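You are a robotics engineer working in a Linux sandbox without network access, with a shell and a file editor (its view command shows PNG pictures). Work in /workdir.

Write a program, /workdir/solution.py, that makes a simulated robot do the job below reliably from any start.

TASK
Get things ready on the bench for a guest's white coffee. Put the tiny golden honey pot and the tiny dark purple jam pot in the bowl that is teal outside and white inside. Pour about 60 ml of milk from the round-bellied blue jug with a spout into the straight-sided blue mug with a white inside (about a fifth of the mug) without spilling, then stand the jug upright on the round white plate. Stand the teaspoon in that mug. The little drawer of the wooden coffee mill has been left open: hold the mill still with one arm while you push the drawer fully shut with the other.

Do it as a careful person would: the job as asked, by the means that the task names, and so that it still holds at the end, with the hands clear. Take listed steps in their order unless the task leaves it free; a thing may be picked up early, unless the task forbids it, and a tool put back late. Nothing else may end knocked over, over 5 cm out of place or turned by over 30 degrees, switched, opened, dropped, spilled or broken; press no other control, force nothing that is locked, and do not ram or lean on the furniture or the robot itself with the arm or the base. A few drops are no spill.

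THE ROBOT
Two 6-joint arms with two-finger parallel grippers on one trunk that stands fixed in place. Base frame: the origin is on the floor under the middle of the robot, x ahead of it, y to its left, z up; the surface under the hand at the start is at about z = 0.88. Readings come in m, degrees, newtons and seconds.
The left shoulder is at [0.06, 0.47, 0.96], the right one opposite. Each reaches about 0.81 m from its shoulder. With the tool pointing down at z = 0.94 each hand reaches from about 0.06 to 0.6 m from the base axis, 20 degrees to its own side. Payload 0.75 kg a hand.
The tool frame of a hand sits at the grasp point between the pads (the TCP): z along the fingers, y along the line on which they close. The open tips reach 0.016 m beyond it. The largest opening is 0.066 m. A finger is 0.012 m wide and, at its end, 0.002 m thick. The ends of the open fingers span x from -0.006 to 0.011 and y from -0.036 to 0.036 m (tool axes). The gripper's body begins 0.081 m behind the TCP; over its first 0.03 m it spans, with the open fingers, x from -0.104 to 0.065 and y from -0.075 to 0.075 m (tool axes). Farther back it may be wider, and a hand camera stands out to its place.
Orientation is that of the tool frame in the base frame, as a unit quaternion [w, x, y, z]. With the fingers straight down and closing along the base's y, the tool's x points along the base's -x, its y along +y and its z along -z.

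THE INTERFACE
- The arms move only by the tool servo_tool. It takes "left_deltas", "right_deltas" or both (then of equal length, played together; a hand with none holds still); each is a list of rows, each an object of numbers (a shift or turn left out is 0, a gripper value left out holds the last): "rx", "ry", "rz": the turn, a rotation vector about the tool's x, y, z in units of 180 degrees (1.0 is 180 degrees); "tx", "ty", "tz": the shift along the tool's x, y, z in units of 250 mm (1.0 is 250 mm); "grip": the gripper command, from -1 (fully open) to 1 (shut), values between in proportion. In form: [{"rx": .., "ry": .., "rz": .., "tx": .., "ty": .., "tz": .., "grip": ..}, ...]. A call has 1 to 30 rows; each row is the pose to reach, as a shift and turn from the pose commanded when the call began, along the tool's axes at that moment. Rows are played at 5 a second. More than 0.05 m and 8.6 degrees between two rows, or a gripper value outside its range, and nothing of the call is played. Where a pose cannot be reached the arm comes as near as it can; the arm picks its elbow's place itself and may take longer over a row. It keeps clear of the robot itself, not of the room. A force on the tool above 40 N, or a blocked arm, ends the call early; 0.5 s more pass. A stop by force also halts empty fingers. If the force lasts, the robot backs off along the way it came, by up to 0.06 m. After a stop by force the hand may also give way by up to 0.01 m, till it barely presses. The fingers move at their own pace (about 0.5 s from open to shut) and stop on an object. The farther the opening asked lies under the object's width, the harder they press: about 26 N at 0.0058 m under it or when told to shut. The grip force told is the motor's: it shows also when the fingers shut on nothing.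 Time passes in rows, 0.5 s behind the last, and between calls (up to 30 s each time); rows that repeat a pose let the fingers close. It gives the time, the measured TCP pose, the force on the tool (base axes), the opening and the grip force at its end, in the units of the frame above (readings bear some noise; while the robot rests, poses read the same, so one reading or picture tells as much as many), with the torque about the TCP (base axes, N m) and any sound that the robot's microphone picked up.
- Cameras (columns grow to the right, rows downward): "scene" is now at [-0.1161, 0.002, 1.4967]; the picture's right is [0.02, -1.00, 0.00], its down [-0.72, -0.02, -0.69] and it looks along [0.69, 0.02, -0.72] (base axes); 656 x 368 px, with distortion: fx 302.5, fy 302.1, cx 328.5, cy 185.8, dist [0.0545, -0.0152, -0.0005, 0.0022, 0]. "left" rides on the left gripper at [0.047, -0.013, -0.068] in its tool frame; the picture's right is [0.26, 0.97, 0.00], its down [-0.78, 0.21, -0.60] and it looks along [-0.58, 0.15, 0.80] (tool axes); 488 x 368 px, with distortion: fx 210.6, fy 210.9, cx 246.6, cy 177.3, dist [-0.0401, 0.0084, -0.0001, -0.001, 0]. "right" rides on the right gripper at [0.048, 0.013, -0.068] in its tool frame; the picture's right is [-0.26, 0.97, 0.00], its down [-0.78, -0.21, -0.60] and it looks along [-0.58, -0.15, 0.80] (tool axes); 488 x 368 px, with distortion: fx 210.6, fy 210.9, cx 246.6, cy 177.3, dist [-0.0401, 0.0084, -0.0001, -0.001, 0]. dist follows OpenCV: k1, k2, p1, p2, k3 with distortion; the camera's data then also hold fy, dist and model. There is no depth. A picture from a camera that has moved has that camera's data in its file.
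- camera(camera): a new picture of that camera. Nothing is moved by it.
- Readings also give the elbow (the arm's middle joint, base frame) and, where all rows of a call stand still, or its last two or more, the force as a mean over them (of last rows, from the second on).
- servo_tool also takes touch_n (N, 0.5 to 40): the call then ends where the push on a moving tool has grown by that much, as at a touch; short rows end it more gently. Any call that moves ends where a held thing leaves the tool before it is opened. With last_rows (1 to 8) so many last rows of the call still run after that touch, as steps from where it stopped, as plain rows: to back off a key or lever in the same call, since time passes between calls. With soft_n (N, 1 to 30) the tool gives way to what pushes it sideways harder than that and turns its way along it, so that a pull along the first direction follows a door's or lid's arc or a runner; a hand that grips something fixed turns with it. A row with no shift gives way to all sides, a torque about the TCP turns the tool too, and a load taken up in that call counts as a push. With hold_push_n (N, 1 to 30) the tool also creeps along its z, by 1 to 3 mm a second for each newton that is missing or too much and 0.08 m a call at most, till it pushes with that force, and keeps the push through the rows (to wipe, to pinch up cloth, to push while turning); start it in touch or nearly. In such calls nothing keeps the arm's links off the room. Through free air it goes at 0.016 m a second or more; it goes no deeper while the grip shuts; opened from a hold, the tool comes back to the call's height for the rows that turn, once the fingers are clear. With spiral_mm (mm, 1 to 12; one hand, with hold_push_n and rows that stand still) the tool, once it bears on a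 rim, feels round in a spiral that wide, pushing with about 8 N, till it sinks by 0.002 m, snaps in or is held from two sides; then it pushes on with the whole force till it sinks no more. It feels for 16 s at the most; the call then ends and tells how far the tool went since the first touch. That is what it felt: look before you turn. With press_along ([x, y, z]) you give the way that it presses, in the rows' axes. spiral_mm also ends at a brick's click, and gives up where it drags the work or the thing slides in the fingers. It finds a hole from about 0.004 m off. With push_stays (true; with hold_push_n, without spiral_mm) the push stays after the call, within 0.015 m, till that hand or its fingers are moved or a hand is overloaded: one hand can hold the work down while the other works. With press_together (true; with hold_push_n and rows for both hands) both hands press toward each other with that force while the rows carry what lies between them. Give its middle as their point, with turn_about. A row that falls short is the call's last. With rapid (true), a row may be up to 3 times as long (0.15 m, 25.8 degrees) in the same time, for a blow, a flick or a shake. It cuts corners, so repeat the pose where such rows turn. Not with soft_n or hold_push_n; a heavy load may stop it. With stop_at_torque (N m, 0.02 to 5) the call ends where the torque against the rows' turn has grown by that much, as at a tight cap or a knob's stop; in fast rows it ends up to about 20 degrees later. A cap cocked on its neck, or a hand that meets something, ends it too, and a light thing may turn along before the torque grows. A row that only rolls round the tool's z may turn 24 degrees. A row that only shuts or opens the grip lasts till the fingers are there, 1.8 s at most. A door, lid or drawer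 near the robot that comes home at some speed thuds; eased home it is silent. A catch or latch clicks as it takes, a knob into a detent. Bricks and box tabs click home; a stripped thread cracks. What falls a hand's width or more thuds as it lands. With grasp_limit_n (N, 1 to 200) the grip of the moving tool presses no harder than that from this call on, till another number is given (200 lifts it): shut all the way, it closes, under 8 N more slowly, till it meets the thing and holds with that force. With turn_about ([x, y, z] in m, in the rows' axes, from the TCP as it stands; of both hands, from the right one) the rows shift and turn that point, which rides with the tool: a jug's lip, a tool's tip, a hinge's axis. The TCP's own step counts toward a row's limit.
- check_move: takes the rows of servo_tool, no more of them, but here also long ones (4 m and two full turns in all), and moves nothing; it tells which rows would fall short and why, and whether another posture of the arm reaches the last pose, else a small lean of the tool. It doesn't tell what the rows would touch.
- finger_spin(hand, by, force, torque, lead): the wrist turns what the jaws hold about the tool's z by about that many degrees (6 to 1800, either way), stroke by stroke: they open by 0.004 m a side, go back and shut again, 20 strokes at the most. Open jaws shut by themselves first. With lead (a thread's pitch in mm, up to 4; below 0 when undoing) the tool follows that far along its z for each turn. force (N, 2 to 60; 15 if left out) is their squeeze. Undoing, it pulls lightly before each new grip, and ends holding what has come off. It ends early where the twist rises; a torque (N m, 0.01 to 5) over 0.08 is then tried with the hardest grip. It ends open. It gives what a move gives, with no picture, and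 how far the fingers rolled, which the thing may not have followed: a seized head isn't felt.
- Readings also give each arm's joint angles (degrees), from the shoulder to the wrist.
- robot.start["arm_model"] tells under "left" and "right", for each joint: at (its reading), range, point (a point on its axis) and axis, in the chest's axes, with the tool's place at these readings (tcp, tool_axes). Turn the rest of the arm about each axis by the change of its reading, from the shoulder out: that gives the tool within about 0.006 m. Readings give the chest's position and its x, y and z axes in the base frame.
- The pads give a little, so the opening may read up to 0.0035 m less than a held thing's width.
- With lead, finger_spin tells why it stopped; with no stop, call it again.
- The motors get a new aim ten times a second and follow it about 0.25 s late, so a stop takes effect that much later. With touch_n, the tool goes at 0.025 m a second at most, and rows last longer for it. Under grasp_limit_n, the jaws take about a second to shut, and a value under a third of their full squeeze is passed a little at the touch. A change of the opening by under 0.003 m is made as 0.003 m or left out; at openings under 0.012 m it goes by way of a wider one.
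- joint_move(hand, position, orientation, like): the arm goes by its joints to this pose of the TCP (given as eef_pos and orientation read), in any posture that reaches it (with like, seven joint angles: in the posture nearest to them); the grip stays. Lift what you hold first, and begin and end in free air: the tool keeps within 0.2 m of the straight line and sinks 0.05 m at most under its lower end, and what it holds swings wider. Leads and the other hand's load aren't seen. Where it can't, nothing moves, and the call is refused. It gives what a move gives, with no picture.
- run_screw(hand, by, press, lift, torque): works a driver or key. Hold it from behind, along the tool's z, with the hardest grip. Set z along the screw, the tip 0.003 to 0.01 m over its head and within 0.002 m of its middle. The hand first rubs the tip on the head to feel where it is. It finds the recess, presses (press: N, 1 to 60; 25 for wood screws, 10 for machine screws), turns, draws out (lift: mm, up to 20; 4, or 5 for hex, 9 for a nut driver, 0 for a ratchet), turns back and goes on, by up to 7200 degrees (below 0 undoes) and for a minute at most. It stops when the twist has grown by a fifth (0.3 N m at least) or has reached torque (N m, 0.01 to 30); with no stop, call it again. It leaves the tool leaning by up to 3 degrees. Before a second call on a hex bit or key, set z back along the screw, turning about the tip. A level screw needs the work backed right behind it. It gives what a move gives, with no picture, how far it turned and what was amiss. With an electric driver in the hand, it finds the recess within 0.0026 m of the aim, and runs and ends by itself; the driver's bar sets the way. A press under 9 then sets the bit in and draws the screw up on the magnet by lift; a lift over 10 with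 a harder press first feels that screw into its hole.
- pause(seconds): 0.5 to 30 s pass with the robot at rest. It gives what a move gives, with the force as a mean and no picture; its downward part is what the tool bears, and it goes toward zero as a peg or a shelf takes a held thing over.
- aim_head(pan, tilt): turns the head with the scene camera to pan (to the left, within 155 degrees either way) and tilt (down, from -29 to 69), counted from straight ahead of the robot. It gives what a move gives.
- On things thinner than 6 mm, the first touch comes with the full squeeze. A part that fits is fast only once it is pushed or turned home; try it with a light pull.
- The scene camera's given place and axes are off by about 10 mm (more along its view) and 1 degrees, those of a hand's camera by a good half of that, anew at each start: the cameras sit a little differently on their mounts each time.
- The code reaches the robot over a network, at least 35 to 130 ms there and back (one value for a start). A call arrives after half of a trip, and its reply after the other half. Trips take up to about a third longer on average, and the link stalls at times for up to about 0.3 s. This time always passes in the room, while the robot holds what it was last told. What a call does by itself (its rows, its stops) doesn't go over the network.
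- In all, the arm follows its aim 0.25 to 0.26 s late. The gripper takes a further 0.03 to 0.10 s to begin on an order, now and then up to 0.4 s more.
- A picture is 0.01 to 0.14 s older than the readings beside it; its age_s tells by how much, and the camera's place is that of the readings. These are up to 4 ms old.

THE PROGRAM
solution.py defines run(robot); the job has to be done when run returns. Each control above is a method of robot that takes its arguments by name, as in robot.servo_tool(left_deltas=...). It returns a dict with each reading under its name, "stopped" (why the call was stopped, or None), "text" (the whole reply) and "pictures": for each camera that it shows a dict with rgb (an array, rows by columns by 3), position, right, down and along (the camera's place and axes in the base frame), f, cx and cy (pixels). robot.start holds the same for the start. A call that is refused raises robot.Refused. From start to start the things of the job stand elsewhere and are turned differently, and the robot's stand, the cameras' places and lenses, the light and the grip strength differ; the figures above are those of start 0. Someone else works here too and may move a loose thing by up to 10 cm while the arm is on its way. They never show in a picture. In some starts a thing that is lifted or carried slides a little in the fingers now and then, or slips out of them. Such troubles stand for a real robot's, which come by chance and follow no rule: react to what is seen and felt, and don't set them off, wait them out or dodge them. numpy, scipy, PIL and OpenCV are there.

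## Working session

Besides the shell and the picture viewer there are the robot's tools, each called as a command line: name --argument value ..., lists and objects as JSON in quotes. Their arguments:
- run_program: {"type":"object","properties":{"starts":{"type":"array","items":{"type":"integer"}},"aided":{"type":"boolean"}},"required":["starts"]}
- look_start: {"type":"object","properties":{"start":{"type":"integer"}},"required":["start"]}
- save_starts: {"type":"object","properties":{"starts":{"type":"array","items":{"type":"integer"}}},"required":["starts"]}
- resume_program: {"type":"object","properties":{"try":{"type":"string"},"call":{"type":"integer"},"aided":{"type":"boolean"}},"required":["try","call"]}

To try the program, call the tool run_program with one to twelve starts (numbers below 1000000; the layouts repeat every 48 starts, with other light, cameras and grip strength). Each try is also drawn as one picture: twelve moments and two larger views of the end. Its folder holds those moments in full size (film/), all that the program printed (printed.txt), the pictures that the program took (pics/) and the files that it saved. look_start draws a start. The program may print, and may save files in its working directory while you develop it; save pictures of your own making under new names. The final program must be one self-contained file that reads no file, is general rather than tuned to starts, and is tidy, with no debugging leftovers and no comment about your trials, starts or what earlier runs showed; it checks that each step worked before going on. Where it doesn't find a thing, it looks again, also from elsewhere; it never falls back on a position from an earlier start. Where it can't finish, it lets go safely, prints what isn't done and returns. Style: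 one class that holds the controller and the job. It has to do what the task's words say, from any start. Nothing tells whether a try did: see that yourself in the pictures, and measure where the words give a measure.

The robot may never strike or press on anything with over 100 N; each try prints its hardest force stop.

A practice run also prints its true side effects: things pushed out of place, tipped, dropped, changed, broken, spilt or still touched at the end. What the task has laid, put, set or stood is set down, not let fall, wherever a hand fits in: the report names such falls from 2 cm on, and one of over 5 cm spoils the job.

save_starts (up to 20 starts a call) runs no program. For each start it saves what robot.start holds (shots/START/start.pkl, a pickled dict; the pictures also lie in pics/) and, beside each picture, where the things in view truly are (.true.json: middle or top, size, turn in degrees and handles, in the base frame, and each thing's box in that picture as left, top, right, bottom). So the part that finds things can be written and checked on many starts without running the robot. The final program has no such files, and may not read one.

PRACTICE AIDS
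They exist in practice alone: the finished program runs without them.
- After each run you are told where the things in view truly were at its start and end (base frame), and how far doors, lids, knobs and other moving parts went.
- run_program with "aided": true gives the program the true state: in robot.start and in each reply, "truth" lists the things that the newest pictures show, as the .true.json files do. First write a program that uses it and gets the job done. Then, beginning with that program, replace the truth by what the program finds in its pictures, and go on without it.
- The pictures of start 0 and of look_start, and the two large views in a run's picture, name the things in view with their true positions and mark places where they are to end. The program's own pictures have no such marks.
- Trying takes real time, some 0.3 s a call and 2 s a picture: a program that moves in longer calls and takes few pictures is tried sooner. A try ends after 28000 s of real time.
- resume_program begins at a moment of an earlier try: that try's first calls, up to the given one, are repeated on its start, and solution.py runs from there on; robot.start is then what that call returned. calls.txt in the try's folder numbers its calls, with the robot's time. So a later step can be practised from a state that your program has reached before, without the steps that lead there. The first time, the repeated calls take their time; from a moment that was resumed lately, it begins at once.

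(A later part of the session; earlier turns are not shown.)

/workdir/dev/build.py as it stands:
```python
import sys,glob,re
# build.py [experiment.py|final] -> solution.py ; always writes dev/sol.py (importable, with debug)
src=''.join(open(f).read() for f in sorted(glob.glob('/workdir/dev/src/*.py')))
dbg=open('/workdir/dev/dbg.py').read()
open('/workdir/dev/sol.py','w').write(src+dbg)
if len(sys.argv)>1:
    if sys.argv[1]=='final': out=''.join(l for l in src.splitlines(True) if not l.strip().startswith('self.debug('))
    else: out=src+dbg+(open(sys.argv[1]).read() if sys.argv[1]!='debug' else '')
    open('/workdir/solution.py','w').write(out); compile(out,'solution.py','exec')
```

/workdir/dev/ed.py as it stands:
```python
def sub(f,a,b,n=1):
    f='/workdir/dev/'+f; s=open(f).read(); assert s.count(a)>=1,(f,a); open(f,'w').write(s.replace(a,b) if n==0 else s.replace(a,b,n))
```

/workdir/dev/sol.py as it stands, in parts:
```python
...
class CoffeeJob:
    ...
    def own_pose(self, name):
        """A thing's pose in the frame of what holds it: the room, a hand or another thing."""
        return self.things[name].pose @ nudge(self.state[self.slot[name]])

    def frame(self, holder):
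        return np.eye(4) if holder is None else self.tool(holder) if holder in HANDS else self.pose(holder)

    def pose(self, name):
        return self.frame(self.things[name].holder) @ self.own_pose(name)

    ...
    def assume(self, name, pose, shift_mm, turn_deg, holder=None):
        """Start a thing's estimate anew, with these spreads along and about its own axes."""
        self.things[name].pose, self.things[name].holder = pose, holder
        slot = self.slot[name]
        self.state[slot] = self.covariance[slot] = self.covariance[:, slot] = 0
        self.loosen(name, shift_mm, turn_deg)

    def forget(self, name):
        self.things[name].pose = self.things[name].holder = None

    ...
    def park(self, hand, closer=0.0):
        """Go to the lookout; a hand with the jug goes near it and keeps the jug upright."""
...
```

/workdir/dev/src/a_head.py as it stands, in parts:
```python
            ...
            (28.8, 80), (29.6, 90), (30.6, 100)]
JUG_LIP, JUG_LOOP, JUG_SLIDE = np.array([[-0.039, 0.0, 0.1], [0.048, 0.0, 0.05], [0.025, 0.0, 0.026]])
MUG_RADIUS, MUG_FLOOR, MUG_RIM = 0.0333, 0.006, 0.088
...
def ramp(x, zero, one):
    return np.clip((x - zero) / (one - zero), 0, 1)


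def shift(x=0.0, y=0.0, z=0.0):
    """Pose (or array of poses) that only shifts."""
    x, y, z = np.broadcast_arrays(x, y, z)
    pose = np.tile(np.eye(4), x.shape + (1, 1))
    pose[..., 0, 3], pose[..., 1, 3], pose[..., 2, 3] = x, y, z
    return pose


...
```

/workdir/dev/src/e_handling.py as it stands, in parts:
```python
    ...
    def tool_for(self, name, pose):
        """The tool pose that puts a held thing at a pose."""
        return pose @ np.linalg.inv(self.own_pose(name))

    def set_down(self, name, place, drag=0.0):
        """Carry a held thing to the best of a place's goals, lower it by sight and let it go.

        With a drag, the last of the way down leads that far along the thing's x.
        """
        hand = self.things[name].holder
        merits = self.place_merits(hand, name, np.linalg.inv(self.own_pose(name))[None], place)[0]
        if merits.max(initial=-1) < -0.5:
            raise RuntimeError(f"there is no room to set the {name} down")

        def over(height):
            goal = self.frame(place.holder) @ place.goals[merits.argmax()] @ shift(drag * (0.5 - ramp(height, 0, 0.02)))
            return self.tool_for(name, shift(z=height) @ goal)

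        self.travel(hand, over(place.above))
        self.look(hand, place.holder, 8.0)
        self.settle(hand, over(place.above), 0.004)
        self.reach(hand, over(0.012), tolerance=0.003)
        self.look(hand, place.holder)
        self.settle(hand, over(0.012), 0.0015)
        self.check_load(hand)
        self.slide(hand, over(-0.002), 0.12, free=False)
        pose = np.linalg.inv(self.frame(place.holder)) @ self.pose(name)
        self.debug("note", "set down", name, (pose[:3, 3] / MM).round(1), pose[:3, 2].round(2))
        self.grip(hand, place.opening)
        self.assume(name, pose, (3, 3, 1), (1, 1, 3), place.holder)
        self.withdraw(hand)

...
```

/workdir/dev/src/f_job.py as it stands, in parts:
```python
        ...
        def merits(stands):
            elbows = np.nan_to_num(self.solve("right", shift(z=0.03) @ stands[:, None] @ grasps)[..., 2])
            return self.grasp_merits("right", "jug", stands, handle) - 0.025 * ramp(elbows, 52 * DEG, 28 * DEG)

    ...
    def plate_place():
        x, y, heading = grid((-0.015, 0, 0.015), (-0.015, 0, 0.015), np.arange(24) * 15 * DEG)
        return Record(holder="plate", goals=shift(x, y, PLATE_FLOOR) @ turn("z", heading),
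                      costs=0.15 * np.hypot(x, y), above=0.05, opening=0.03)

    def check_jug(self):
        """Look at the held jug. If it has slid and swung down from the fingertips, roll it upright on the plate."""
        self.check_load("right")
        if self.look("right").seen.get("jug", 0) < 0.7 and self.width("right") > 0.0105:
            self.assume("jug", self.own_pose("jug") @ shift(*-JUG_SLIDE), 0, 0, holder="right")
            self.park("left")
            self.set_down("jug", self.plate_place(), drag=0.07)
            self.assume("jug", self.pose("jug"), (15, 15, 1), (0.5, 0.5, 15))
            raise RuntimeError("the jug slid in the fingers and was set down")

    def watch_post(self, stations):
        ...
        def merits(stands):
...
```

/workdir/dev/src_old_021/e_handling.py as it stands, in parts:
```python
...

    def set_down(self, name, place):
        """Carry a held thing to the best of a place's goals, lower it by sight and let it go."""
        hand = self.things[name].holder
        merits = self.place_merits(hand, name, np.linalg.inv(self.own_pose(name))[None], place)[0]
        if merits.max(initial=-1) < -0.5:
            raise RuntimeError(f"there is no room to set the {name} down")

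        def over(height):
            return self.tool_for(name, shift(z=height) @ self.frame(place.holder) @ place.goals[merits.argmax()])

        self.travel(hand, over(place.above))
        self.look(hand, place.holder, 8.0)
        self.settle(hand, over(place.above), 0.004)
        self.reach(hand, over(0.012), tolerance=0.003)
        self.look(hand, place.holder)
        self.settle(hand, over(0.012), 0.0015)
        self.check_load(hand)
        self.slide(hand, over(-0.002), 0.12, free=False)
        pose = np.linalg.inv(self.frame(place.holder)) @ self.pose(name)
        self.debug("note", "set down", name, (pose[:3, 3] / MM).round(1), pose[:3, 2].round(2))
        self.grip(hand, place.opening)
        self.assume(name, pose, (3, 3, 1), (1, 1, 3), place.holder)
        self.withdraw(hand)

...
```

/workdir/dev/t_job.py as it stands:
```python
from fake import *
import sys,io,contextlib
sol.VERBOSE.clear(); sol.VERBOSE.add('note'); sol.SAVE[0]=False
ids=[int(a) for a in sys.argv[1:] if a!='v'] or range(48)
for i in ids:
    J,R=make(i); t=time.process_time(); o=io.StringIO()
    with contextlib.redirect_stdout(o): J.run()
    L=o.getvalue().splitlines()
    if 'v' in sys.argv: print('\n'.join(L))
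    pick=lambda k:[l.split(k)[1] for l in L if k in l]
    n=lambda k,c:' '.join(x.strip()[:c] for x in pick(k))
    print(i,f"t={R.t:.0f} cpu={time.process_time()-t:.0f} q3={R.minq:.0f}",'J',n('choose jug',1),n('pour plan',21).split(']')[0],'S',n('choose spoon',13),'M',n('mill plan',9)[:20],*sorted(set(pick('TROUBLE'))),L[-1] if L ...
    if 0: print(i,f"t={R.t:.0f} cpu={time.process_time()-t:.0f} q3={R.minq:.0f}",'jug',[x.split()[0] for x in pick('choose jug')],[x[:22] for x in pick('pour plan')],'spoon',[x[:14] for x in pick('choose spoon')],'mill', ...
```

View /tmp/a.png

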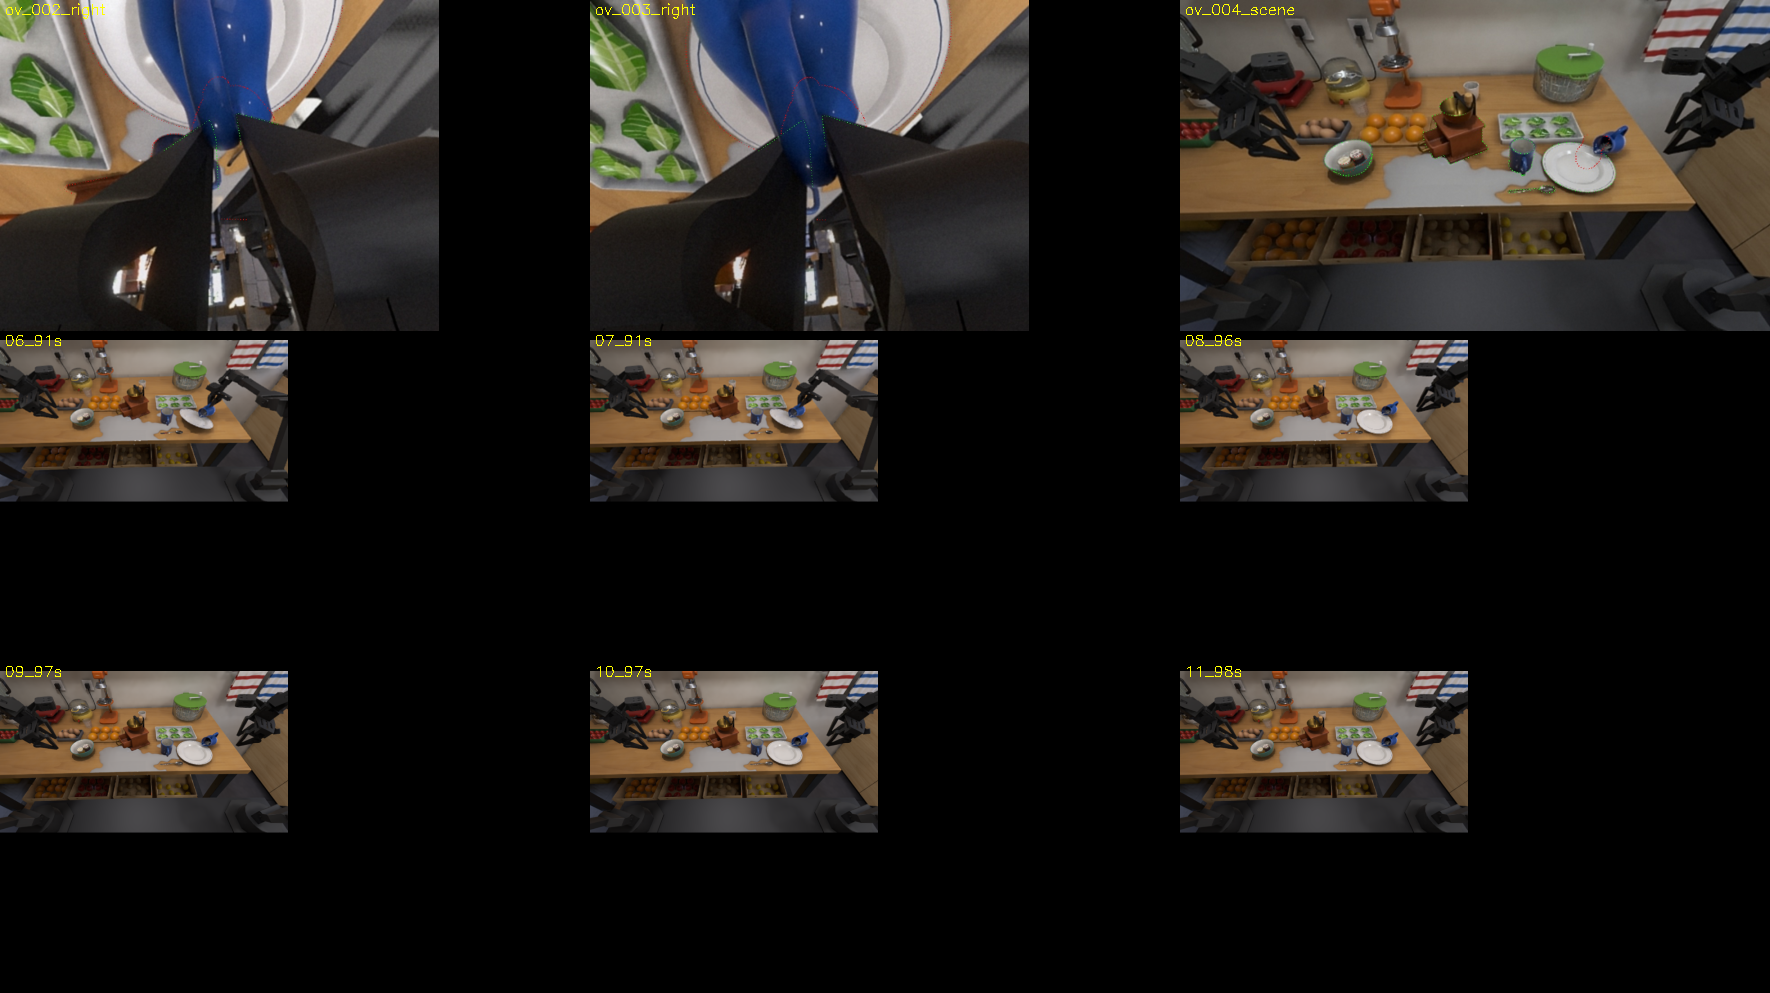

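```bash
cd /workdir/dev; python3 - <<'EOF'
from ed import sub
sub('src/e_handling.py','''        """Carry a held thing to the best of a place's goals, lower it by sight and let it go.

        With a drag, the last of the way down leads that far along the thing's x.
        """
''','''        """Carry a held thing to the best of a place's goals, lower it by sight and let it go."""
''')
sub('src/e_handling.py','def set_down(self, name, place, drag=0.0):','def set_down(self, name, place):')
sub('src/e_handling.py','''            goal = self.frame(place.holder) @ place.goals[merits.argmax()] @ shift(drag * (0.5 - ramp(height, 0, 0.02)))
            return self.tool_for(name, shift(z=height) @ goal)
''','''            return self.tool_for(name, shift(z=height) @ self.frame(place.holder) @ place.goals[merits.argmax()])
''')
sub('src/f_job.py','''If it has slid and swung down from the fingertips, roll it upright on the plate."""''','''If it has slid till it dangles from the fingertips, lay it on the plate."""''')
sub('src/f_job.py','''            self.assume("jug", self.own_pose("jug") @ shift(*-JUG_SLIDE), 0, 0, holder="right")
            self.park("left")
            self.set_down("jug", self.plate_place(), drag=0.07)
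            self.assume("jug", self.pose("jug"), (15, 15, 1), (0.5, 0.5, 15))
            raise RuntimeError("the jug slid in the fingers and was set down")
''','''            self.assume("jug", self.own_pose("jug") @ shift(*JUG_DANGLE), 0, 0, holder="right")
            self.park("left")
            self.set_down("jug", self.plate_place())
            self.forget("jug")
            raise RuntimeError("the jug has swung down in the fingers")
''')
sub('src/a_head.py','JUG_LIP, JUG_LOOP, JUG_SLIDE = np.array([[-0.039, 0.0, 0.1], [0.048, 0.0, 0.05], [0.025, 0.0, 0.026]])','JUG_LIP, JUG_LOOP, JUG_DANGLE = np.array([[-0.039, 0.0, 0.1], [0.048, 0.0, 0.05], [0.03, 0.0, -0.052]])')
EOF
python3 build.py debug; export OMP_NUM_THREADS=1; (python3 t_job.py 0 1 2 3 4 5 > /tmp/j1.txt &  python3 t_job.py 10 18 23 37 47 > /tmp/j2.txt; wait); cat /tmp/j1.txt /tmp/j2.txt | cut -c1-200
```

```text
0 t=211 cpu=4 q3=47 J l 0.0123 [160.   8. S left 0.0384 [ M 0.0264 le 
1 t=189 cpu=3 q3=47 J  0.007 [140.  24. S left 0.0386 [ M 0.0263 le 
2 t=182 cpu=3 q3=46 J  0.0077 [320. -16. S right 0.0383  M 0.0272 le 
3 t=209 cpu=5 q3=34 J r 0.0114 [340.   0. S left 0.0396 [ M 0.0239 le 
4 t=183 cpu=3 q3=45 J  0.0073 [330.   0. S right 0.0359  M 0.0263 le 
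5 t=207 cpu=3 q3=33 J l 0.0073 [320. -16. S left 0.0356 [ M 0.0269 le 
10 t=206 cpu=3 q3=32 J l 0.0058 [310. -24. S left 0.0379 [ M 0.0197 le 
18 t=224 cpu=2 q3=41 J r -0.0008 [310. -32. S left 0.0346 [ M 0.0247 le 
23 t=210 cpu=3 q3=35 J l 0.0084 [310. -16. S left 0.04 [ 0 M 0.0217 le 
37 t=219 cpu=3 q3=41 J l 0.0125 [160.   8. S left 0.0418 [ M 0.0186 ri 
47 t=204 cpu=3 q3=45 J l 0.0042 [330. -32. S left 0.0387 [ M 0.0184 ri 
```

run_program --starts '[200,201,202,203,204,205,206,207,208,209,210,211]'

```text
start 200: the program ran to its end; ended at 250 s after 211 calls; force stops 0; side effects: none; picture: runs/037_start200/film.png
truly, at the start (base frame, m): small honey pot middle [0.361, 0.178, 0.9], turned 163.0 degrees; bowl top [0.322, 0.455, 0.887], turned 136.0 degrees; small jam pot middle [0.299, 0.209, 0.9], turned 91.0 degrees; milk jug middle [0.322, 0.005, 0.93], turned 133.0 degrees; blue mug middle [0.363, -0.134, 0.924], turned 14.0 degrees; plate top [0.326, -0.435, 0.885], turned -26.0 degrees; coffee mill middle [0.539, 0.052, 0.978], turned -124.0 degrees; coffee mill drawer middle [0.48, 0.091, 0.921], slid to 0.06 (shut 0.0, open 0.075); teaspoon middle [0.27, -0.15, 0.887], turned -90.0 degrees; mug top [0.345, -0.139, 0.886], turned 14.0 degrees; plate middle [0.326, -0.435, 0.891], turned -26.0 degrees; coffee mill crank middle [0.506, 0.002, 1.101], turned to 0.0 degrees (shut 0.0, open 360.0); lettuce leaf middle [0.529, -0.313, 0.893], turned -90.0 degrees; orange half middle [0.531, 0.238, 0.912], turned 8.0 degrees; teal breakfast bowl middle [0.322, 0.455, 0.911], turned 136.0 degrees; orange half middle [0.529, 0.321, 0.912], turned -67.0 degrees
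truly, at the end (base frame, m): small honey pot middle [0.336, 0.441, 0.908], turned 179.0 degrees; bowl top [0.322, 0.455, 0.887], turned 136.0 degrees; small jam pot middle [0.307, 0.469, 0.908], turned 107.0 degrees; milk jug middle [0.319, -0.421, 0.935], turned 121.0 degrees; blue mug middle [0.363, -0.134, 0.924], turned 15.0 degrees; plate top [0.326, -0.435, 0.885], turned -26.0 degrees; coffee mill middle [0.537, 0.05, 0.978], turned -129.0 degrees; coffee mill drawer middle [0.528, 0.057, 0.921], slid to 0.0 (shut 0.0, open 0.075); teaspoon middle [0.332, -0.164, 0.953], turned 54.0 degrees; mug top [0.345, -0.139, 0.886], turned 15.0 degrees; teal breakfast bowl middle [0.322, 0.455, 0.911], turned 136.0 degrees; plate middle [0.326, -0.435, 0.891], turned -26.0 degrees; orange half middle [0.529, 0.321, 0.912], turned -67.0 degrees; orange half middle [0.53, 0.403, 0.912], turned 58.0 degrees; lettuce leaf middle [0.529, -0.313, 0.893], turned -90.0 degrees; orange half middle [0.531, 0.238, 0.912], turned 8.0 degrees
truly, parts that move: coffee mill drawer slides from 0 (shut) to 75 (open) mm: 60 at the start, -0 to 60.2 on the way, 0 at the end; coffee mill crank turns from 0 (shut) to 360 (open) degrees: 0 at the start, 0 to 0.6 on the way, 0.6 at the end
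The mug holds about 57 ml of milk.
All done.

start 201: the program ran to its end; ended at 290 s after 239 calls; force stops 0; side effects: none; picture: runs/037_start201/film.png
truly, at the start (base frame, m): small honey pot middle [0.297, 0.028, 0.9], turned -36.0 degrees; bowl top [0.415, 0.302, 0.887], turned 42.0 degrees; small jam pot middle [0.381, 0.112, 0.9], turned -101.0 degrees; milk jug middle [0.331, -0.07, 0.93], turned 9.0 degrees; blue mug middle [0.426, -0.175, 0.924], turned 5.0 degrees; plate top [0.41, -0.36, 0.885], turned 0.0 degrees; coffee mill middle [0.5, 0.01, 0.978], turned -90.0 degrees; coffee mill drawer middle [0.429, 0.01, 0.921], slid to 0.06 (shut 0.0, open 0.075); teaspoon middle [0.32, -0.2, 0.887], turned -90.0 degrees; coffee mill crank middle [0.5, -0.05, 1.101], turned to 0.0 degrees (shut 0.0, open 360.0); teal breakfast bowl middle [0.415, 0.302, 0.911], turned 42.0 degrees; plate middle [0.41, -0.36, 0.891], turned 0.0 degrees; egg middle [0.579, 0.502, 0.91], turned 161.0 degrees; lettuce leaf middle [0.577, -0.178, 0.894], turned -92.0 degrees; egg middle [0.594, 0.544, 0.91], turned 95.0 degrees; orange half middle [0.58, 0.353, 0.912], turned 58.0 degrees
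truly, at the end (base frame, m): small honey pot middle [0.396, 0.303, 0.908], turned -8.0 degrees; bowl top [0.416, 0.303, 0.887], turned 41.0 degrees; small jam pot middle [0.438, 0.303, 0.91], turned -67.0 degrees; milk jug middle [0.431, -0.368, 0.935], turned -29.0 degrees; blue mug middle [0.426, -0.175, 0.924], turned 6.0 degrees; plate top [0.41, -0.36, 0.885], turned 0.0 degrees; coffee mill middle [0.5, 0.01, 0.978], turned -90.0 degrees; coffee mill drawer middle [0.429, 0.01, 0.921], slid to 0.06 (shut 0.0, open 0.075); teaspoon middle [0.399, -0.199, 0.95], turned 72.0 degrees; teal breakfast bowl middle [0.416, 0.303, 0.911], turned 41.0 degrees; plate middle [0.41, -0.36, 0.891], turned 0.0 degrees; coffee mill crank middle [0.5, -0.05, 1.101], turned to 0.0 degrees (shut 0.0, open 360.0); orange half middle [0.58, 0.353, 0.912], turned 58.0 degrees; lettuce leaf middle [0.579, -0.363, 0.893], turned -90.0 degrees; orange half middle [0.579, 0.271, 0.912], turned -67.0 degrees; lettuce leaf middle [0.578, -0.27, 0.894], turned -89.0 degrees
truly, parts that move: coffee mill drawer slides from 0 (shut) to 75 (open) mm: 60 at the start, 60 to 60 on the way, 60 at the end; coffee mill crank turns from 0 (shut) to 360 (open) degrees: 0 at the start, 0 to 0 on the way, 0 at the end
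The mug holds about 59 ml of milk.
At 227 s: the mill is not where it was.
Not done: shut the mill's drawer.

start 202: the program ran to its end; ended at 258 s after 216 calls; force stops 0; side effects: none; picture: runs/037_start202/film.png
truly, at the start (base frame, m): small honey pot middle [0.369, 0.308, 0.9], turned -39.0 degrees; bowl top [0.461, 0.47, 0.887], turned -47.0 degrees; small jam pot middle [0.488, 0.256, 0.9], turned 77.0 degrees; milk jug middle [0.381, 0.058, 0.93], turned -65.0 degrees; blue mug middle [0.461, -0.08, 0.924], turned 180.0 degrees; plate top [0.46, -0.26, 0.885], turned 0.0 degrees; coffee mill middle [0.55, 0.116, 0.978], turned -20.0 degrees; coffee mill drawer middle [0.525, 0.05, 0.921], slid to 0.06 (shut 0.0, open 0.075); teaspoon middle [0.37, -0.1, 0.887], turned -90.0 degrees; mug top [0.48, -0.08, 0.886], turned 180.0 degrees; coffee mill crank middle [0.606, 0.095, 1.101], turned to 0.0 degrees (shut 0.0, open 360.0); plate middle [0.46, -0.26, 0.891], turned 0.0 degrees
truly, at the end (base frame, m): small honey pot middle [0.447, 0.484, 0.908], turned 4.0 degrees; bowl top [0.461, 0.47, 0.887], turned -47.0 degrees; small jam pot middle [0.475, 0.456, 0.908], turned 91.0 degrees; milk jug middle [0.466, -0.28, 0.935], turned -60.0 degrees; blue mug middle [0.461, -0.08, 0.924], turned -180.0 degrees; plate top [0.46, -0.26, 0.885], turned 0.0 degrees; coffee mill middle [0.546, 0.123, 0.978], turned -18.0 degrees; coffee mill drawer middle [0.543, 0.113, 0.921], slid to 0.0 (shut 0.0, open 0.075); teaspoon middle [0.458, -0.069, 0.95], turned -37.0 degrees; mug top [0.48, -0.08, 0.886], turned -180.0 degrees; teal breakfast bowl middle [0.461, 0.47, 0.911], turned -47.0 degrees; plate middle [0.46, -0.26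, 0.891], turned 0.0 degrees; coffee mill crank middle [0.603, 0.104, 1.101], turned to 0.5 degrees (shut 0.0, open 360.0)
truly, parts that move: coffee mill drawer slides from 0 (shut) to 75 (open) mm: 60 at the start, -0 to 60 on the way, 0 at the end; coffee mill crank turns from 0 (shut) to 360 (open) degrees: 0 at the start, 0 to 0.5 on the way, 0.5 at the end
The mug holds about 63 ml of milk.
All done.

start 203: the program ran to its end; ended at 364 s after 285 calls; force stops 0; side effects: none; picture: runs/037_start203/film.png
truly, at the start (base frame, m): small honey pot middle [0.302, 0.176, 0.9], turned -22.0 degrees; bowl top [0.373, 0.396, 0.887], turned -68.0 degrees; small jam pot middle [0.379, 0.191, 0.9], turned 86.0 degrees; milk jug middle [0.29, 0.078, 0.93], turned 90.0 degrees; blue mug middle [0.391, -0.134, 0.924], turned -165.0 degrees; plate top [0.36, -0.31, 0.885], turned 0.0 degrees; coffee mill middle [0.524, 0.068, 0.978], turned -74.0 degrees; coffee mill drawer middle [0.456, 0.049, 0.921], slid to 0.06 (shut 0.0, open 0.075); teaspoon middle [0.27, -0.15, 0.887], turned -90.0 degrees; mug top [0.409, -0.129, 0.886], turned -165.0 degrees; coffee mill crank middle [0.54, 0.01, 1.101], turned to 0.0 degrees (shut 0.0, open 360.0); plate middle [0.36, -0.31, 0.891], turned 0.0 degrees; teal breakfast bowl middle [0.373, 0.396, 0.911], turned -68.0 degrees; orange half middle [0.531, 0.238, 0.912], turned 8.0 degrees; orange half middle [0.529, 0.321, 0.912], turned -67.0 degrees; lettuce leaf middle [0.529, -0.313, 0.893], turned -90.0 degrees
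truly, at the end (base frame, m): small honey pot middle [0.302, 0.176, 0.9], turned -22.0 degrees; bowl top [0.373, 0.396, 0.887], turned -68.0 degrees; small jam pot middle [0.379, 0.191, 0.9], turned 86.0 degrees; milk jug middle [0.35, -0.3, 0.935], turned 135.0 degrees; blue mug middle [0.391, -0.134, 0.924], turned -165.0 degrees; plate top [0.36, -0.31, 0.885], turned 0.0 degrees; coffee mill middle [0.524, 0.068, 0.978], turned -74.0 degrees; coffee mill drawer middle [0.456, 0.049, 0.921], slid to 0.06 (shut 0.0, open 0.075); teaspoon middle [0.395, -0.11, 0.95], turned -70.0 degrees; mug top [0.409, -0.129, 0.886], turned -165.0 degrees; teal breakfast bowl middle [0.373, 0.396, 0.911], turned -68.0 degrees; plate middle [0.36, -0.31, 0.891], turned 0.0 degrees; orange half middle [0.529, 0.321, 0.912], turned -67.0 degrees; orange half middle [0.53, 0.403, 0.912], turned 58.0 degrees; lettuce leaf middle [0.529, -0.313, 0.893], turned -90.0 degrees; orange half middle [0.531, 0.238, 0.912], turned 8.0 degrees
truly, parts that move: coffee mill drawer slides from 0 (shut) to 75 (open) mm: 60 at the start, 60 to 60 on the way, 60 at the end; coffee mill crank turns from 0 (shut) to 360 (open) degrees: 0 at the start, 0 to 0 on the way, 0 at the end
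At 13 s: the honey is not where it was.
At 45 s: the jam is not where it was.
At 126 s: the mug is not where it was.
At 320 s: the mill is not where it was.
Not done: put the honey pot in the bowl; put the jam pot in the bowl; pour the milk; shut the mill's drawer.

start 204: the program ran to its end; ended at 290 s after 246 calls; force stops 0; side effects: none; picture: runs/037_start204/film.png
truly, at the start (base frame, m): small honey pot middle [0.371, 0.175, 0.9], turned 120.0 degrees; bowl top [0.423, 0.431, 0.887], turned -54.0 degrees; small jam pot middle [0.538, 0.228, 0.9], turned -101.0 degrees; milk jug middle [0.428, 0.03, 0.93], turned 0.0 degrees; blue mug middle [0.481, -0.079, 0.924], turned 13.0 degrees; plate top [0.432, -0.324, 0.885], turned -15.0 degrees; coffee mill middle [0.55, 0.11, 0.978], turned -90.0 degrees; coffee mill drawer middle [0.479, 0.11, 0.921], slid to 0.06 (shut 0.0, open 0.075); teaspoon middle [0.37, -0.1, 0.887], turned -90.0 degrees; coffee mill crank middle [0.55, 0.05, 1.101], turned to 0.0 degrees (shut 0.0, open 360.0); plate middle [0.432, -0.324, 0.891], turned -15.0 degrees; teal breakfast bowl middle [0.423, 0.431, 0.911], turned -54.0 degrees; orange half middle [0.631, 0.288, 0.912], turned 8.0 degrees
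truly, at the end (base frame, m): small honey pot middle [0.402, 0.43, 0.908], turned -180.0 degrees; bowl top [0.423, 0.431, 0.887], turned -55.0 degrees; small jam pot middle [0.444, 0.434, 0.91], turned 19.0 degrees; milk jug middle [0.438, -0.338, 0.935], turned -61.0 degrees; blue mug middle [0.481, -0.079, 0.924], turned 13.0 degrees; plate top [0.432, -0.324, 0.885], turned -15.0 degrees; coffee mill middle [0.545, 0.112, 0.978], turned -95.0 degrees; coffee mill drawer middle [0.534, 0.113, 0.921], slid to -0.0 (shut 0.0, open 0.075); teaspoon middle [0.481, -0.1, 0.951], turned 149.0 degrees; mug top [0.463, -0.083, 0.886], turned 13.0 degrees; teal breakfast bowl middle [0.423, 0.431, 0.911], turned -55.0 degrees; plate middle [0.432, -0.324, 0.891], turned -15.0 degrees; coffee mill crank middle [0.54, 0.052, 1.101], turned to 0.5 degrees (shut 0.0, open 360.0); orange half middle [0.629, 0.371, 0.912], turned -67.0 degrees
truly, parts that move: coffee mill drawer slides from 0 (shut) to 75 (open) mm: 60 at the start, -0 to 60.1 on the way, -0 at the end; coffee mill crank turns from 0 (shut) to 360 (open) degrees: 0 at the start, 0 to 0.5 on the way, 0.5 at the end
The mug holds about 59 ml of milk.
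All done.

start 205: the program ran to its end; ended at 248 s after 216 calls; force stops 0; side effects: none; picture: runs/037_start205/film.png
truly, at the start (base frame, m): small honey pot middle [0.295, 0.121, 0.9], turned 99.0 degrees; bowl top [0.332, 0.336, 0.887], turned 47.0 degrees; small jam pot middle [0.397, 0.126, 0.9], turned -152.0 degrees; milk jug middle [0.261, -0.048, 0.93], turned -94.0 degrees; blue mug middle [0.385, -0.238, 0.924], turned -178.0 degrees; plate top [0.36, -0.41, 0.885], turned 0.0 degrees; coffee mill middle [0.516, -0.028, 0.978], turned -159.0 degrees; coffee mill drawer middle [0.491, 0.038, 0.921], slid to 0.06 (shut 0.0, open 0.075); teaspoon middle [0.27, -0.25, 0.887], turned -90.0 degrees; coffee mill crank middle [0.46, -0.05, 1.101], turned to 0.0 degrees (shut 0.0, open 360.0); teal breakfast bowl middle [0.332, 0.336, 0.911], turned 47.0 degrees; egg middle [0.529, 0.452, 0.91], turned 161.0 degrees; egg middle [0.544, 0.494, 0.91], turned 95.0 degrees; egg middle [0.545, 0.535, 0.91], turned 57.0 degrees; egg tray middle [0.56, 0.48, 0.895], turned -90.0 degrees; orange half middle [0.53, 0.303, 0.912], turned 58.0 degrees
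truly, at the end (base frame, m): small honey pot middle [0.331, 0.356, 0.908], turned 129.0 degrees; bowl top [0.332, 0.336, 0.887], turned 48.0 degrees; small jam pot middle [0.335, 0.314, 0.91], turned 179.0 degrees; milk jug middle [0.377, -0.42, 0.935], turned -30.0 degrees; blue mug middle [0.385, -0.238, 0.924], turned -178.0 degrees; plate top [0.36, -0.41, 0.885], turned 0.0 degrees; coffee mill middle [0.448, -0.054, 0.978], turned -169.0 degrees; coffee mill drawer middle [0.446, -0.043, 0.921], slid to 0.0 (shut 0.0, open 0.075); teaspoon middle [0.393, -0.258, 0.952], turned 73.0 degrees; mug top [0.404, -0.237, 0.886], turned -178.0 degrees; teal breakfast bowl middle [0.332, 0.336, 0.911], turned 48.0 degrees; plate middle [0.36, -0.41, 0.891], turned 0.0 degrees; coffee mill crank middle [0.389, -0.065, 1.101], turned to -0.1 degrees (shut 0.0, open 360.0); orange half middle [0.53, 0.303, 0.912], turned 58.0 degrees; egg middle [0.529, 0.452, 0.91], turned 161.0 degrees; lettuce leaf middle [0.528, -0.32, 0.894], turned -89.0 degrees
truly, parts that move: coffee mill drawer slides from 0 (shut) to 75 (open) mm: 60 at the start, -0 to 60 on the way, 0 at the end; coffee mill crank turns from 0 (shut) to 360 (open) degrees: 0 at the start, -0.1 to 0.6 on the way, -0.1 at the end
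The mug holds about 56 ml of milk.
At 189 s: the mill is not between the fingers.
All done.

start 206: the program ran to its end; ended at 256 s after 221 calls; force stops 0; side effects: none; picture: runs/037_start206/film.png
truly, at the start (base frame, m): small honey pot middle [0.265, 0.087, 0.9], turned -155.0 degrees; bowl top [0.364, 0.392, 0.887], turned -2.0 degrees; small jam pot middle [0.335, 0.034, 0.9], turned 10.0 degrees; milk jug middle [0.359, -0.072, 0.93], turned 30.0 degrees; blue mug middle [0.366, -0.207, 0.924], turned -172.0 degrees; plate top [0.346, -0.485, 0.885], turned -93.0 degrees; coffee mill middle [0.573, -0.049, 0.979], turned -21.0 degrees; coffee mill drawer middle [0.548, -0.115, 0.923], slid to 0.0596 (shut 0.0, open 0.075); teaspoon middle [0.3, -0.315, 0.887], turned 164.0 degrees; mug top [0.384, -0.205, 0.886], turned -172.0 degrees; teal breakfast bowl middle [0.364, 0.392, 0.911], turned -2.0 degrees; egg middle [0.529, 0.452, 0.91], turned 161.0 degrees; egg middle [0.544, 0.494, 0.91], turned 95.0 degrees; egg middle [0.545, 0.535, 0.91], turned 57.0 degrees; lettuce leaf middle [0.527, -0.228, 0.894], turned -92.0 degrees; coffee mill crank middle [0.63, -0.068, 1.102], turned to -0.4 degrees (shut 0.0, open 360.0)
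truly, at the end (base frame, m): small honey pot middle [0.378, 0.406, 0.908], turned -139.0 degrees; bowl top [0.364, 0.392, 0.887], turned -2.0 degrees; small jam pot middle [0.349, 0.376, 0.91], turned 83.0 degrees; milk jug middle [0.363, -0.479, 0.935], turned 16.0 degrees; blue mug middle [0.366, -0.207, 0.924], turned -172.0 degrees; plate top [0.346, -0.485, 0.885], turned -93.0 degrees; coffee mill middle [0.574, -0.047, 0.978], turned -21.0 degrees; coffee mill drawer middle [0.571, -0.057, 0.921], slid to 0.0 (shut 0.0, open 0.075); teaspoon middle [0.378, -0.23, 0.951], turned 78.0 degrees; mug top [0.384, -0.205, 0.886], turned -172.0 degrees; teal breakfast bowl middle [0.364, 0.392, 0.911], turned -2.0 degrees; plate middle [0.346, -0.485, 0.891], turned -93.0 degrees; lettuce leaf middle [0.528, -0.32, 0.894], turned -89.0 degrees; lettuce leaf middle [0.529, -0.413, 0.893], turned -90.0 degrees; orange half middle [0.53, 0.303, 0.912], turned 58.0 degrees; egg middle [0.529, 0.452, 0.91], turned 161.0 degrees
truly, parts that move: coffee mill drawer slides from 0 (shut) to 75 (open) mm: 59.6 at the start, -0 to 59.6 on the way, 0 at the end; coffee mill crank turns from 0 (shut) to 360 (open) degrees: -0.4 at the start, -0.5 to -0.4 on the way, -0.5 at the end
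The mug holds about 56 ml of milk.
All done.

start 207: the program ran to its end; ended at 282 s after 249 calls; force stops 0; side effects: none; picture: runs/037_start207/film.png
truly, at the start (base frame, m): small honey pot middle [0.318, 0.179, 0.9], turned 61.0 degrees; bowl top [0.336, 0.354, 0.887], turned 3.0 degrees; small jam pot middle [0.424, 0.235, 0.9], turned 126.0 degrees; milk jug middle [0.352, -0.067, 0.93], turned 3.0 degrees; blue mug middle [0.411, -0.18, 0.924], turned 180.0 degrees; plate top [0.41, -0.36, 0.885], turned 0.0 degrees; coffee mill middle [0.533, -0.021, 0.978], turned -93.0 degrees; coffee mill drawer middle [0.462, -0.017, 0.921], slid to 0.06 (shut 0.0, open 0.075); teaspoon middle [0.32, -0.2, 0.887], turned -90.0 degrees; mug top [0.43, -0.18, 0.886], turned 180.0 degrees; coffee mill crank middle [0.53, -0.081, 1.101], turned to 0.0 degrees (shut 0.0, open 360.0); plate middle [0.41, -0.36, 0.891], turned 0.0 degrees; teal breakfast bowl middle [0.336, 0.354, 0.911], turned 3.0 degrees; lettuce leaf middle [0.577, -0.178, 0.894], turned -92.0 degrees; lettuce leaf middle [0.578, -0.27, 0.894], turned -89.0 degrees; orange half middle [0.581, 0.188, 0.912], turned 8.0 degrees
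truly, at the end (base frame, m): small honey pot middle [0.336, 0.334, 0.908], turned 100.0 degrees; bowl top [0.336, 0.354, 0.887], turned 3.0 degrees; small jam pot middle [0.337, 0.375, 0.909], turned 156.0 degrees; milk jug middle [0.425, -0.368, 0.935], turned -14.0 degrees; blue mug middle [0.411, -0.18, 0.924], turned 180.0 degrees; plate top [0.41, -0.36, 0.885], turned 0.0 degrees; coffee mill middle [0.54, -0.025, 0.978], turned -86.0 degrees; coffee mill drawer middle [0.529, -0.026, 0.921], slid to 0.0 (shut 0.0, open 0.075); teaspoon middle [0.425, -0.205, 0.953], turned 89.0 degrees; mug top [0.43, -0.18, 0.886], turned 180.0 degrees; teal breakfast bowl middle [0.336, 0.354, 0.911], turned 3.0 degrees; plate middle [0.41, -0.36, 0.891], turned 0.0 degrees; coffee mill crank middle [0.544, -0.085, 1.101], turned to 0.2 degrees (shut 0.0, open 360.0); orange half middle [0.58, 0.353, 0.912], turned 58.0 degrees; orange half middle [0.579, 0.271, 0.912], turned -67.0 degrees; lettuce leaf middle [0.579, -0.363, 0.893], turned -90.0 degrees
truly, parts that move: coffee mill drawer slides from 0 (shut) to 75 (open) mm: 60 at the start, -0 to 60 on the way, 0 at the end; coffee mill crank turns from 0 (shut) to 360 (open) degrees: 0 at the start, 0 to 0.2 on the way, 0.2 at the end
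At 69 s: the right arm was stopped in row 1 (right hand): the held thing left the tool.
At 87 s: the right arm was stopped in row 3 (right hand): the held thing left the tool.
The mug holds about 64 ml of milk.
All done.

start 208: the program ran to its end; ended at 236 s after 198 calls; force stops 0; side effects: none; picture: runs/037_start208/film.png
truly, at the start (base frame, m): small honey pot middle [0.327, 0.236, 0.9], turned -85.0 degrees; bowl top [0.312, 0.43, 0.887], turned -43.0 degrees; small jam pot middle [0.391, 0.206, 0.9], turned -60.0 degrees; milk jug middle [0.292, 0.029, 0.93], turned 166.0 degrees; blue mug middle [0.39, -0.155, 0.924], turned -6.0 degrees; plate top [0.344, -0.362, 0.885], turned -83.0 degrees; coffee mill middle [0.501, 0.078, 0.978], turned -96.0 degrees; coffee mill drawer middle [0.431, 0.085, 0.921], slid to 0.06 (shut 0.0, open 0.075); teaspoon middle [0.27, -0.15, 0.887], turned -90.0 degrees; mug top [0.371, -0.153, 0.886], turned -6.0 degrees; coffee mill crank middle [0.495, 0.018, 1.101], turned to 0.0 degrees (shut 0.0, open 360.0); plate middle [0.344, -0.362, 0.891], turned -83.0 degrees; lettuce leaf middle [0.529, -0.313, 0.893], turned -90.0 degrees; orange half middle [0.531, 0.238, 0.912], turned 8.0 degrees; teal breakfast bowl middle [0.312, 0.43, 0.911], turned -43.0 degrees; orange half middle [0.529, 0.321, 0.912], turned -67.0 degrees
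truly, at the end (base frame, m): small honey pot middle [0.292, 0.428, 0.908], turned -20.0 degrees; bowl top [0.312, 0.43, 0.887], turned -43.0 degrees; small jam pot middle [0.333, 0.432, 0.909], turned -149.0 degrees; milk jug middle [0.332, -0.351, 0.935], turned 136.0 degrees; blue mug middle [0.39, -0.155, 0.924], turned -5.0 degrees; coffee mill middle [0.505, 0.085, 0.978], turned -89.0 degrees; coffee mill drawer middle [0.494, 0.085, 0.921], slid to 0.0 (shut 0.0, open 0.075); teaspoon middle [0.345, -0.149, 0.953], turned -20.0 degrees; mug top [0.371, -0.153, 0.886], turned -5.0 degrees; teal breakfast bowl middle [0.312, 0.43, 0.911], turned -43.0 degrees; plate middle [0.344, -0.362, 0.891], turned -83.0 degrees; orange half middle [0.529, 0.321, 0.912], turned -67.0 degrees; orange half middle [0.53, 0.403, 0.912], turned 58.0 degrees; lettuce leaf middle [0.529, -0.313, 0.893], turned -90.0 degrees; orange half middle [0.531, 0.238, 0.912], turned 8.0 degrees; lettuce leaf middle [0.528, -0.22, 0.894], turned -89.0 degrees
truly, parts that move: coffee mill drawer slides from 0 (shut) to 75 (open) mm: 60 at the start, -0 to 60.1 on the way, 0 at the end; coffee mill crank turns from 0 (shut) to 360 (open) degrees: 0 at the start, -0.4 to 0 on the way, -0.4 at the end
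The mug holds about 56 ml of milk.
All done.

start 209: the program ran to its end; ended at 259 s after 207 calls; force stops 0; side effects: none; picture: runs/037_start209/film.png
truly, at the start (base frame, m): small honey pot middle [0.243, 0.29, 0.9], turned 65.0 degrees; bowl top [0.298, 0.416, 0.887], turned -167.0 degrees; small jam pot middle [0.426, 0.229, 0.9], turned -6.0 degrees; milk jug middle [0.354, 0.067, 0.93], turned -147.0 degrees; blue mug middle [0.382, -0.095, 0.924], turned -97.0 degrees; plate top [0.344, -0.373, 0.885], turned 7.0 degrees; coffee mill middle [0.567, 0.058, 0.978], turned -37.0 degrees; coffee mill drawer middle [0.525, 0.001, 0.921], slid to 0.06 (shut 0.0, open 0.075); teaspoon middle [0.27, -0.15, 0.887], turned -90.0 degrees; plate middle [0.344, -0.373, 0.891], turned 7.0 degrees; coffee mill crank middle [0.615, 0.022, 1.101], turned to 0.0 degrees (shut 0.0, open 360.0); lettuce leaf middle [0.529, -0.313, 0.893], turned -90.0 degrees; orange half middle [0.531, 0.238, 0.912], turned 8.0 degrees; teal breakfast bowl middle [0.298, 0.416, 0.911], turned -167.0 degrees; lettuce leaf middle [0.528, -0.22, 0.894], turned -89.0 degrees; lettuce leaf middle [0.602, -0.311, 0.893], turned -82.0 degrees
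truly, at the end (base frame, m): small honey pot middle [0.312, 0.402, 0.908], turned 82.0 degrees; bowl top [0.298, 0.416, 0.887], turned -167.0 degrees; small jam pot middle [0.283, 0.431, 0.909], turned 12.0 degrees; milk jug middle [0.341, -0.363, 0.935], turned 110.0 degrees; blue mug middle [0.382, -0.095, 0.924], turned -97.0 degrees; plate top [0.344, -0.373, 0.885], turned 7.0 degrees; coffee mill middle [0.572, 0.055, 0.978], turned -43.0 degrees; coffee mill drawer middle [0.565, 0.047, 0.921], slid to 0.0 (shut 0.0, open 0.075); teaspoon middle [0.396, -0.099, 0.951], turned 117.0 degrees; mug top [0.384, -0.077, 0.886], turned -97.0 degrees; teal breakfast bowl middle [0.298, 0.416, 0.911], turned -167.0 degrees; plate middle [0.344, -0.373, 0.891], turned 7.0 degrees; orange half middle [0.53, 0.403, 0.912], turned 58.0 degrees; orange half middle [0.529, 0.321, 0.912], turned -67.0 degrees; lettuce leaf middle [0.529, -0.313, 0.893], turned -90.0 degrees; orange half middle [0.531, 0.238, 0.912], turned 8.0 degrees
truly, parts that move: coffee mill drawer slides from 0 (shut) to 75 (open) mm: 60 at the start, 0 to 60 on the way, 0 at the end; coffee mill crank turns from 0 (shut) to 360 (open) degrees: 0 at the start, 0 to 0 on the way, -0 at the end
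The mug holds about 57 ml of milk.
All done.

start 210: the program ran to its end; ended at 350 s after 257 calls; force stops 0; side effects: none; picture: runs/037_start210/film.png
truly, at the start (base frame, m): small honey pot middle [0.474, 0.229, 0.9], turned 9.0 degrees; bowl top [0.474, 0.438, 0.887], turned -56.0 degrees; small jam pot middle [0.549, 0.229, 0.9], turned -43.0 degrees; milk jug middle [0.447, 0.028, 0.93], turned 178.0 degrees; blue mug middle [0.511, -0.08, 0.924], turned 180.0 degrees; plate top [0.489, -0.301, 0.885], turned 4.0 degrees; coffee mill middle [0.6, 0.11, 0.978], turned -90.0 degrees; coffee mill drawer middle [0.529, 0.11, 0.921], slid to 0.06 (shut 0.0, open 0.075); teaspoon middle [0.42, -0.1, 0.887], turned -90.0 degrees; coffee mill crank middle [0.6, 0.05, 1.101], turned to 0.0 degrees (shut 0.0, open 360.0); plate middle [0.489, -0.301, 0.891], turned 4.0 degrees; teal breakfast bowl middle [0.474, 0.438, 0.911], turned -56.0 degrees
truly, at the end (base frame, m): small honey pot middle [0.46, 0.452, 0.908], turned 56.0 degrees; bowl top [0.474, 0.437, 0.887], turned -55.0 degrees; small jam pot middle [0.49, 0.424, 0.909], turned 30.0 degrees; milk jug middle [0.493, -0.319, 0.935], turned -75.0 degrees; blue mug middle [0.511, -0.08, 0.924], turned 180.0 degrees; plate top [0.489, -0.301, 0.885], turned 4.0 degrees; coffee mill middle [0.603, 0.107, 0.978], turned -93.0 degrees; coffee mill drawer middle [0.592, 0.108, 0.921], slid to 0.0 (shut 0.0, open 0.075); teaspoon middle [0.505, -0.082, 0.952], turned -20.0 degrees; mug top [0.53, -0.08, 0.886], turned 180.0 degrees; teal breakfast bowl middle [0.474, 0.437, 0.911], turned -55.0 degrees; plate middle [0.489, -0.301, 0.891], turned 4.0 degrees
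truly, parts that move: coffee mill drawer slides from 0 (shut) to 75 (open) mm: 60 at the start, 0 to 60 on the way, 0 at the end; coffee mill crank turns from 0 (shut) to 360 (open) degrees: 0 at the start, 0 to 0.3 on the way, 0.3 at the end
The mug holds about 63 ml of milk.
At 236 s: the spoon is not between the fingers.
All done.

start 211: the program ran to its end; ended at 257 s after 204 calls; force stops 0; side effects: none; picture: runs/037_start211/film.png
truly, at the start (base frame, m): small honey pot middle [0.296, 0.29, 0.9], turned -49.0 degrees; bowl top [0.335, 0.453, 0.887], turned 148.0 degrees; small jam pot middle [0.337, 0.099, 0.9], turned -54.0 degrees; milk jug middle [0.333, -0.006, 0.93], turned -174.0 degrees; blue mug middle [0.361, -0.13, 0.924], turned 180.0 degrees; plate top [0.328, -0.388, 0.885], turned 80.0 degrees; coffee mill middle [0.516, 0.048, 0.978], turned -114.0 degrees; coffee mill drawer middle [0.452, 0.077, 0.921], slid to 0.06 (shut 0.0, open 0.075); teaspoon middle [0.27, -0.15, 0.887], turned -90.0 degrees; mug top [0.38, -0.13, 0.886], turned 180.0 degrees; coffee mill crank middle [0.491, -0.007, 1.101], turned to 0.0 degrees (shut 0.0, open 360.0); plate middle [0.328, -0.388, 0.891], turned 80.0 degrees; orange half middle [0.531, 0.238, 0.912], turned 8.0 degrees; orange half middle [0.529, 0.321, 0.912], turned -67.0 degrees; teal breakfast bowl middle [0.335, 0.453, 0.911], turned 148.0 degrees; lettuce leaf middle [0.529, -0.313, 0.893], turned -90.0 degrees
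truly, at the end (base frame, m): small honey pot middle [0.35, 0.44, 0.908], turned -34.0 degrees; bowl top [0.335, 0.453, 0.887], turned 148.0 degrees; small jam pot middle [0.322, 0.469, 0.909], turned -70.0 degrees; milk jug middle [0.323, -0.368, 0.935], turned 91.0 degrees; blue mug middle [0.361, -0.13, 0.924], turned -180.0 degrees; plate top [0.328, -0.388, 0.885], turned 79.0 degrees; coffee mill middle [0.514, 0.049, 0.978], turned -114.0 degrees; coffee mill drawer middle [0.504, 0.054, 0.921], slid to 0.0 (shut 0.0, open 0.075); teaspoon middle [0.376, -0.147, 0.944], turned 103.0 degrees; mug top [0.38, -0.13, 0.886], turned -180.0 degrees; teal breakfast bowl middle [0.335, 0.453, 0.911], turned 148.0 degrees; plate middle [0.328, -0.388, 0.891], turned 79.0 degrees; orange half middle [0.529, 0.321, 0.912], turned -67.0 degrees; orange half middle [0.53, 0.403, 0.912], turned 58.0 degrees; lettuce leaf middle [0.529, -0.313, 0.893], turned -90.0 degrees; orange half middle [0.531, 0.238, 0.912], turned 8.0 degrees
truly, parts that move: coffee mill drawer slides from 0 (shut) to 75 (open) mm: 60 at the start, -0 to 60.2 on the way, 0 at the end; coffee mill crank turns from 0 (shut) to 360 (open) degrees: 0 at the start, -4.3 to 0.7 on the way, -4.3 at the end
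The mug holds about 61 ml of milk.
All done.
```

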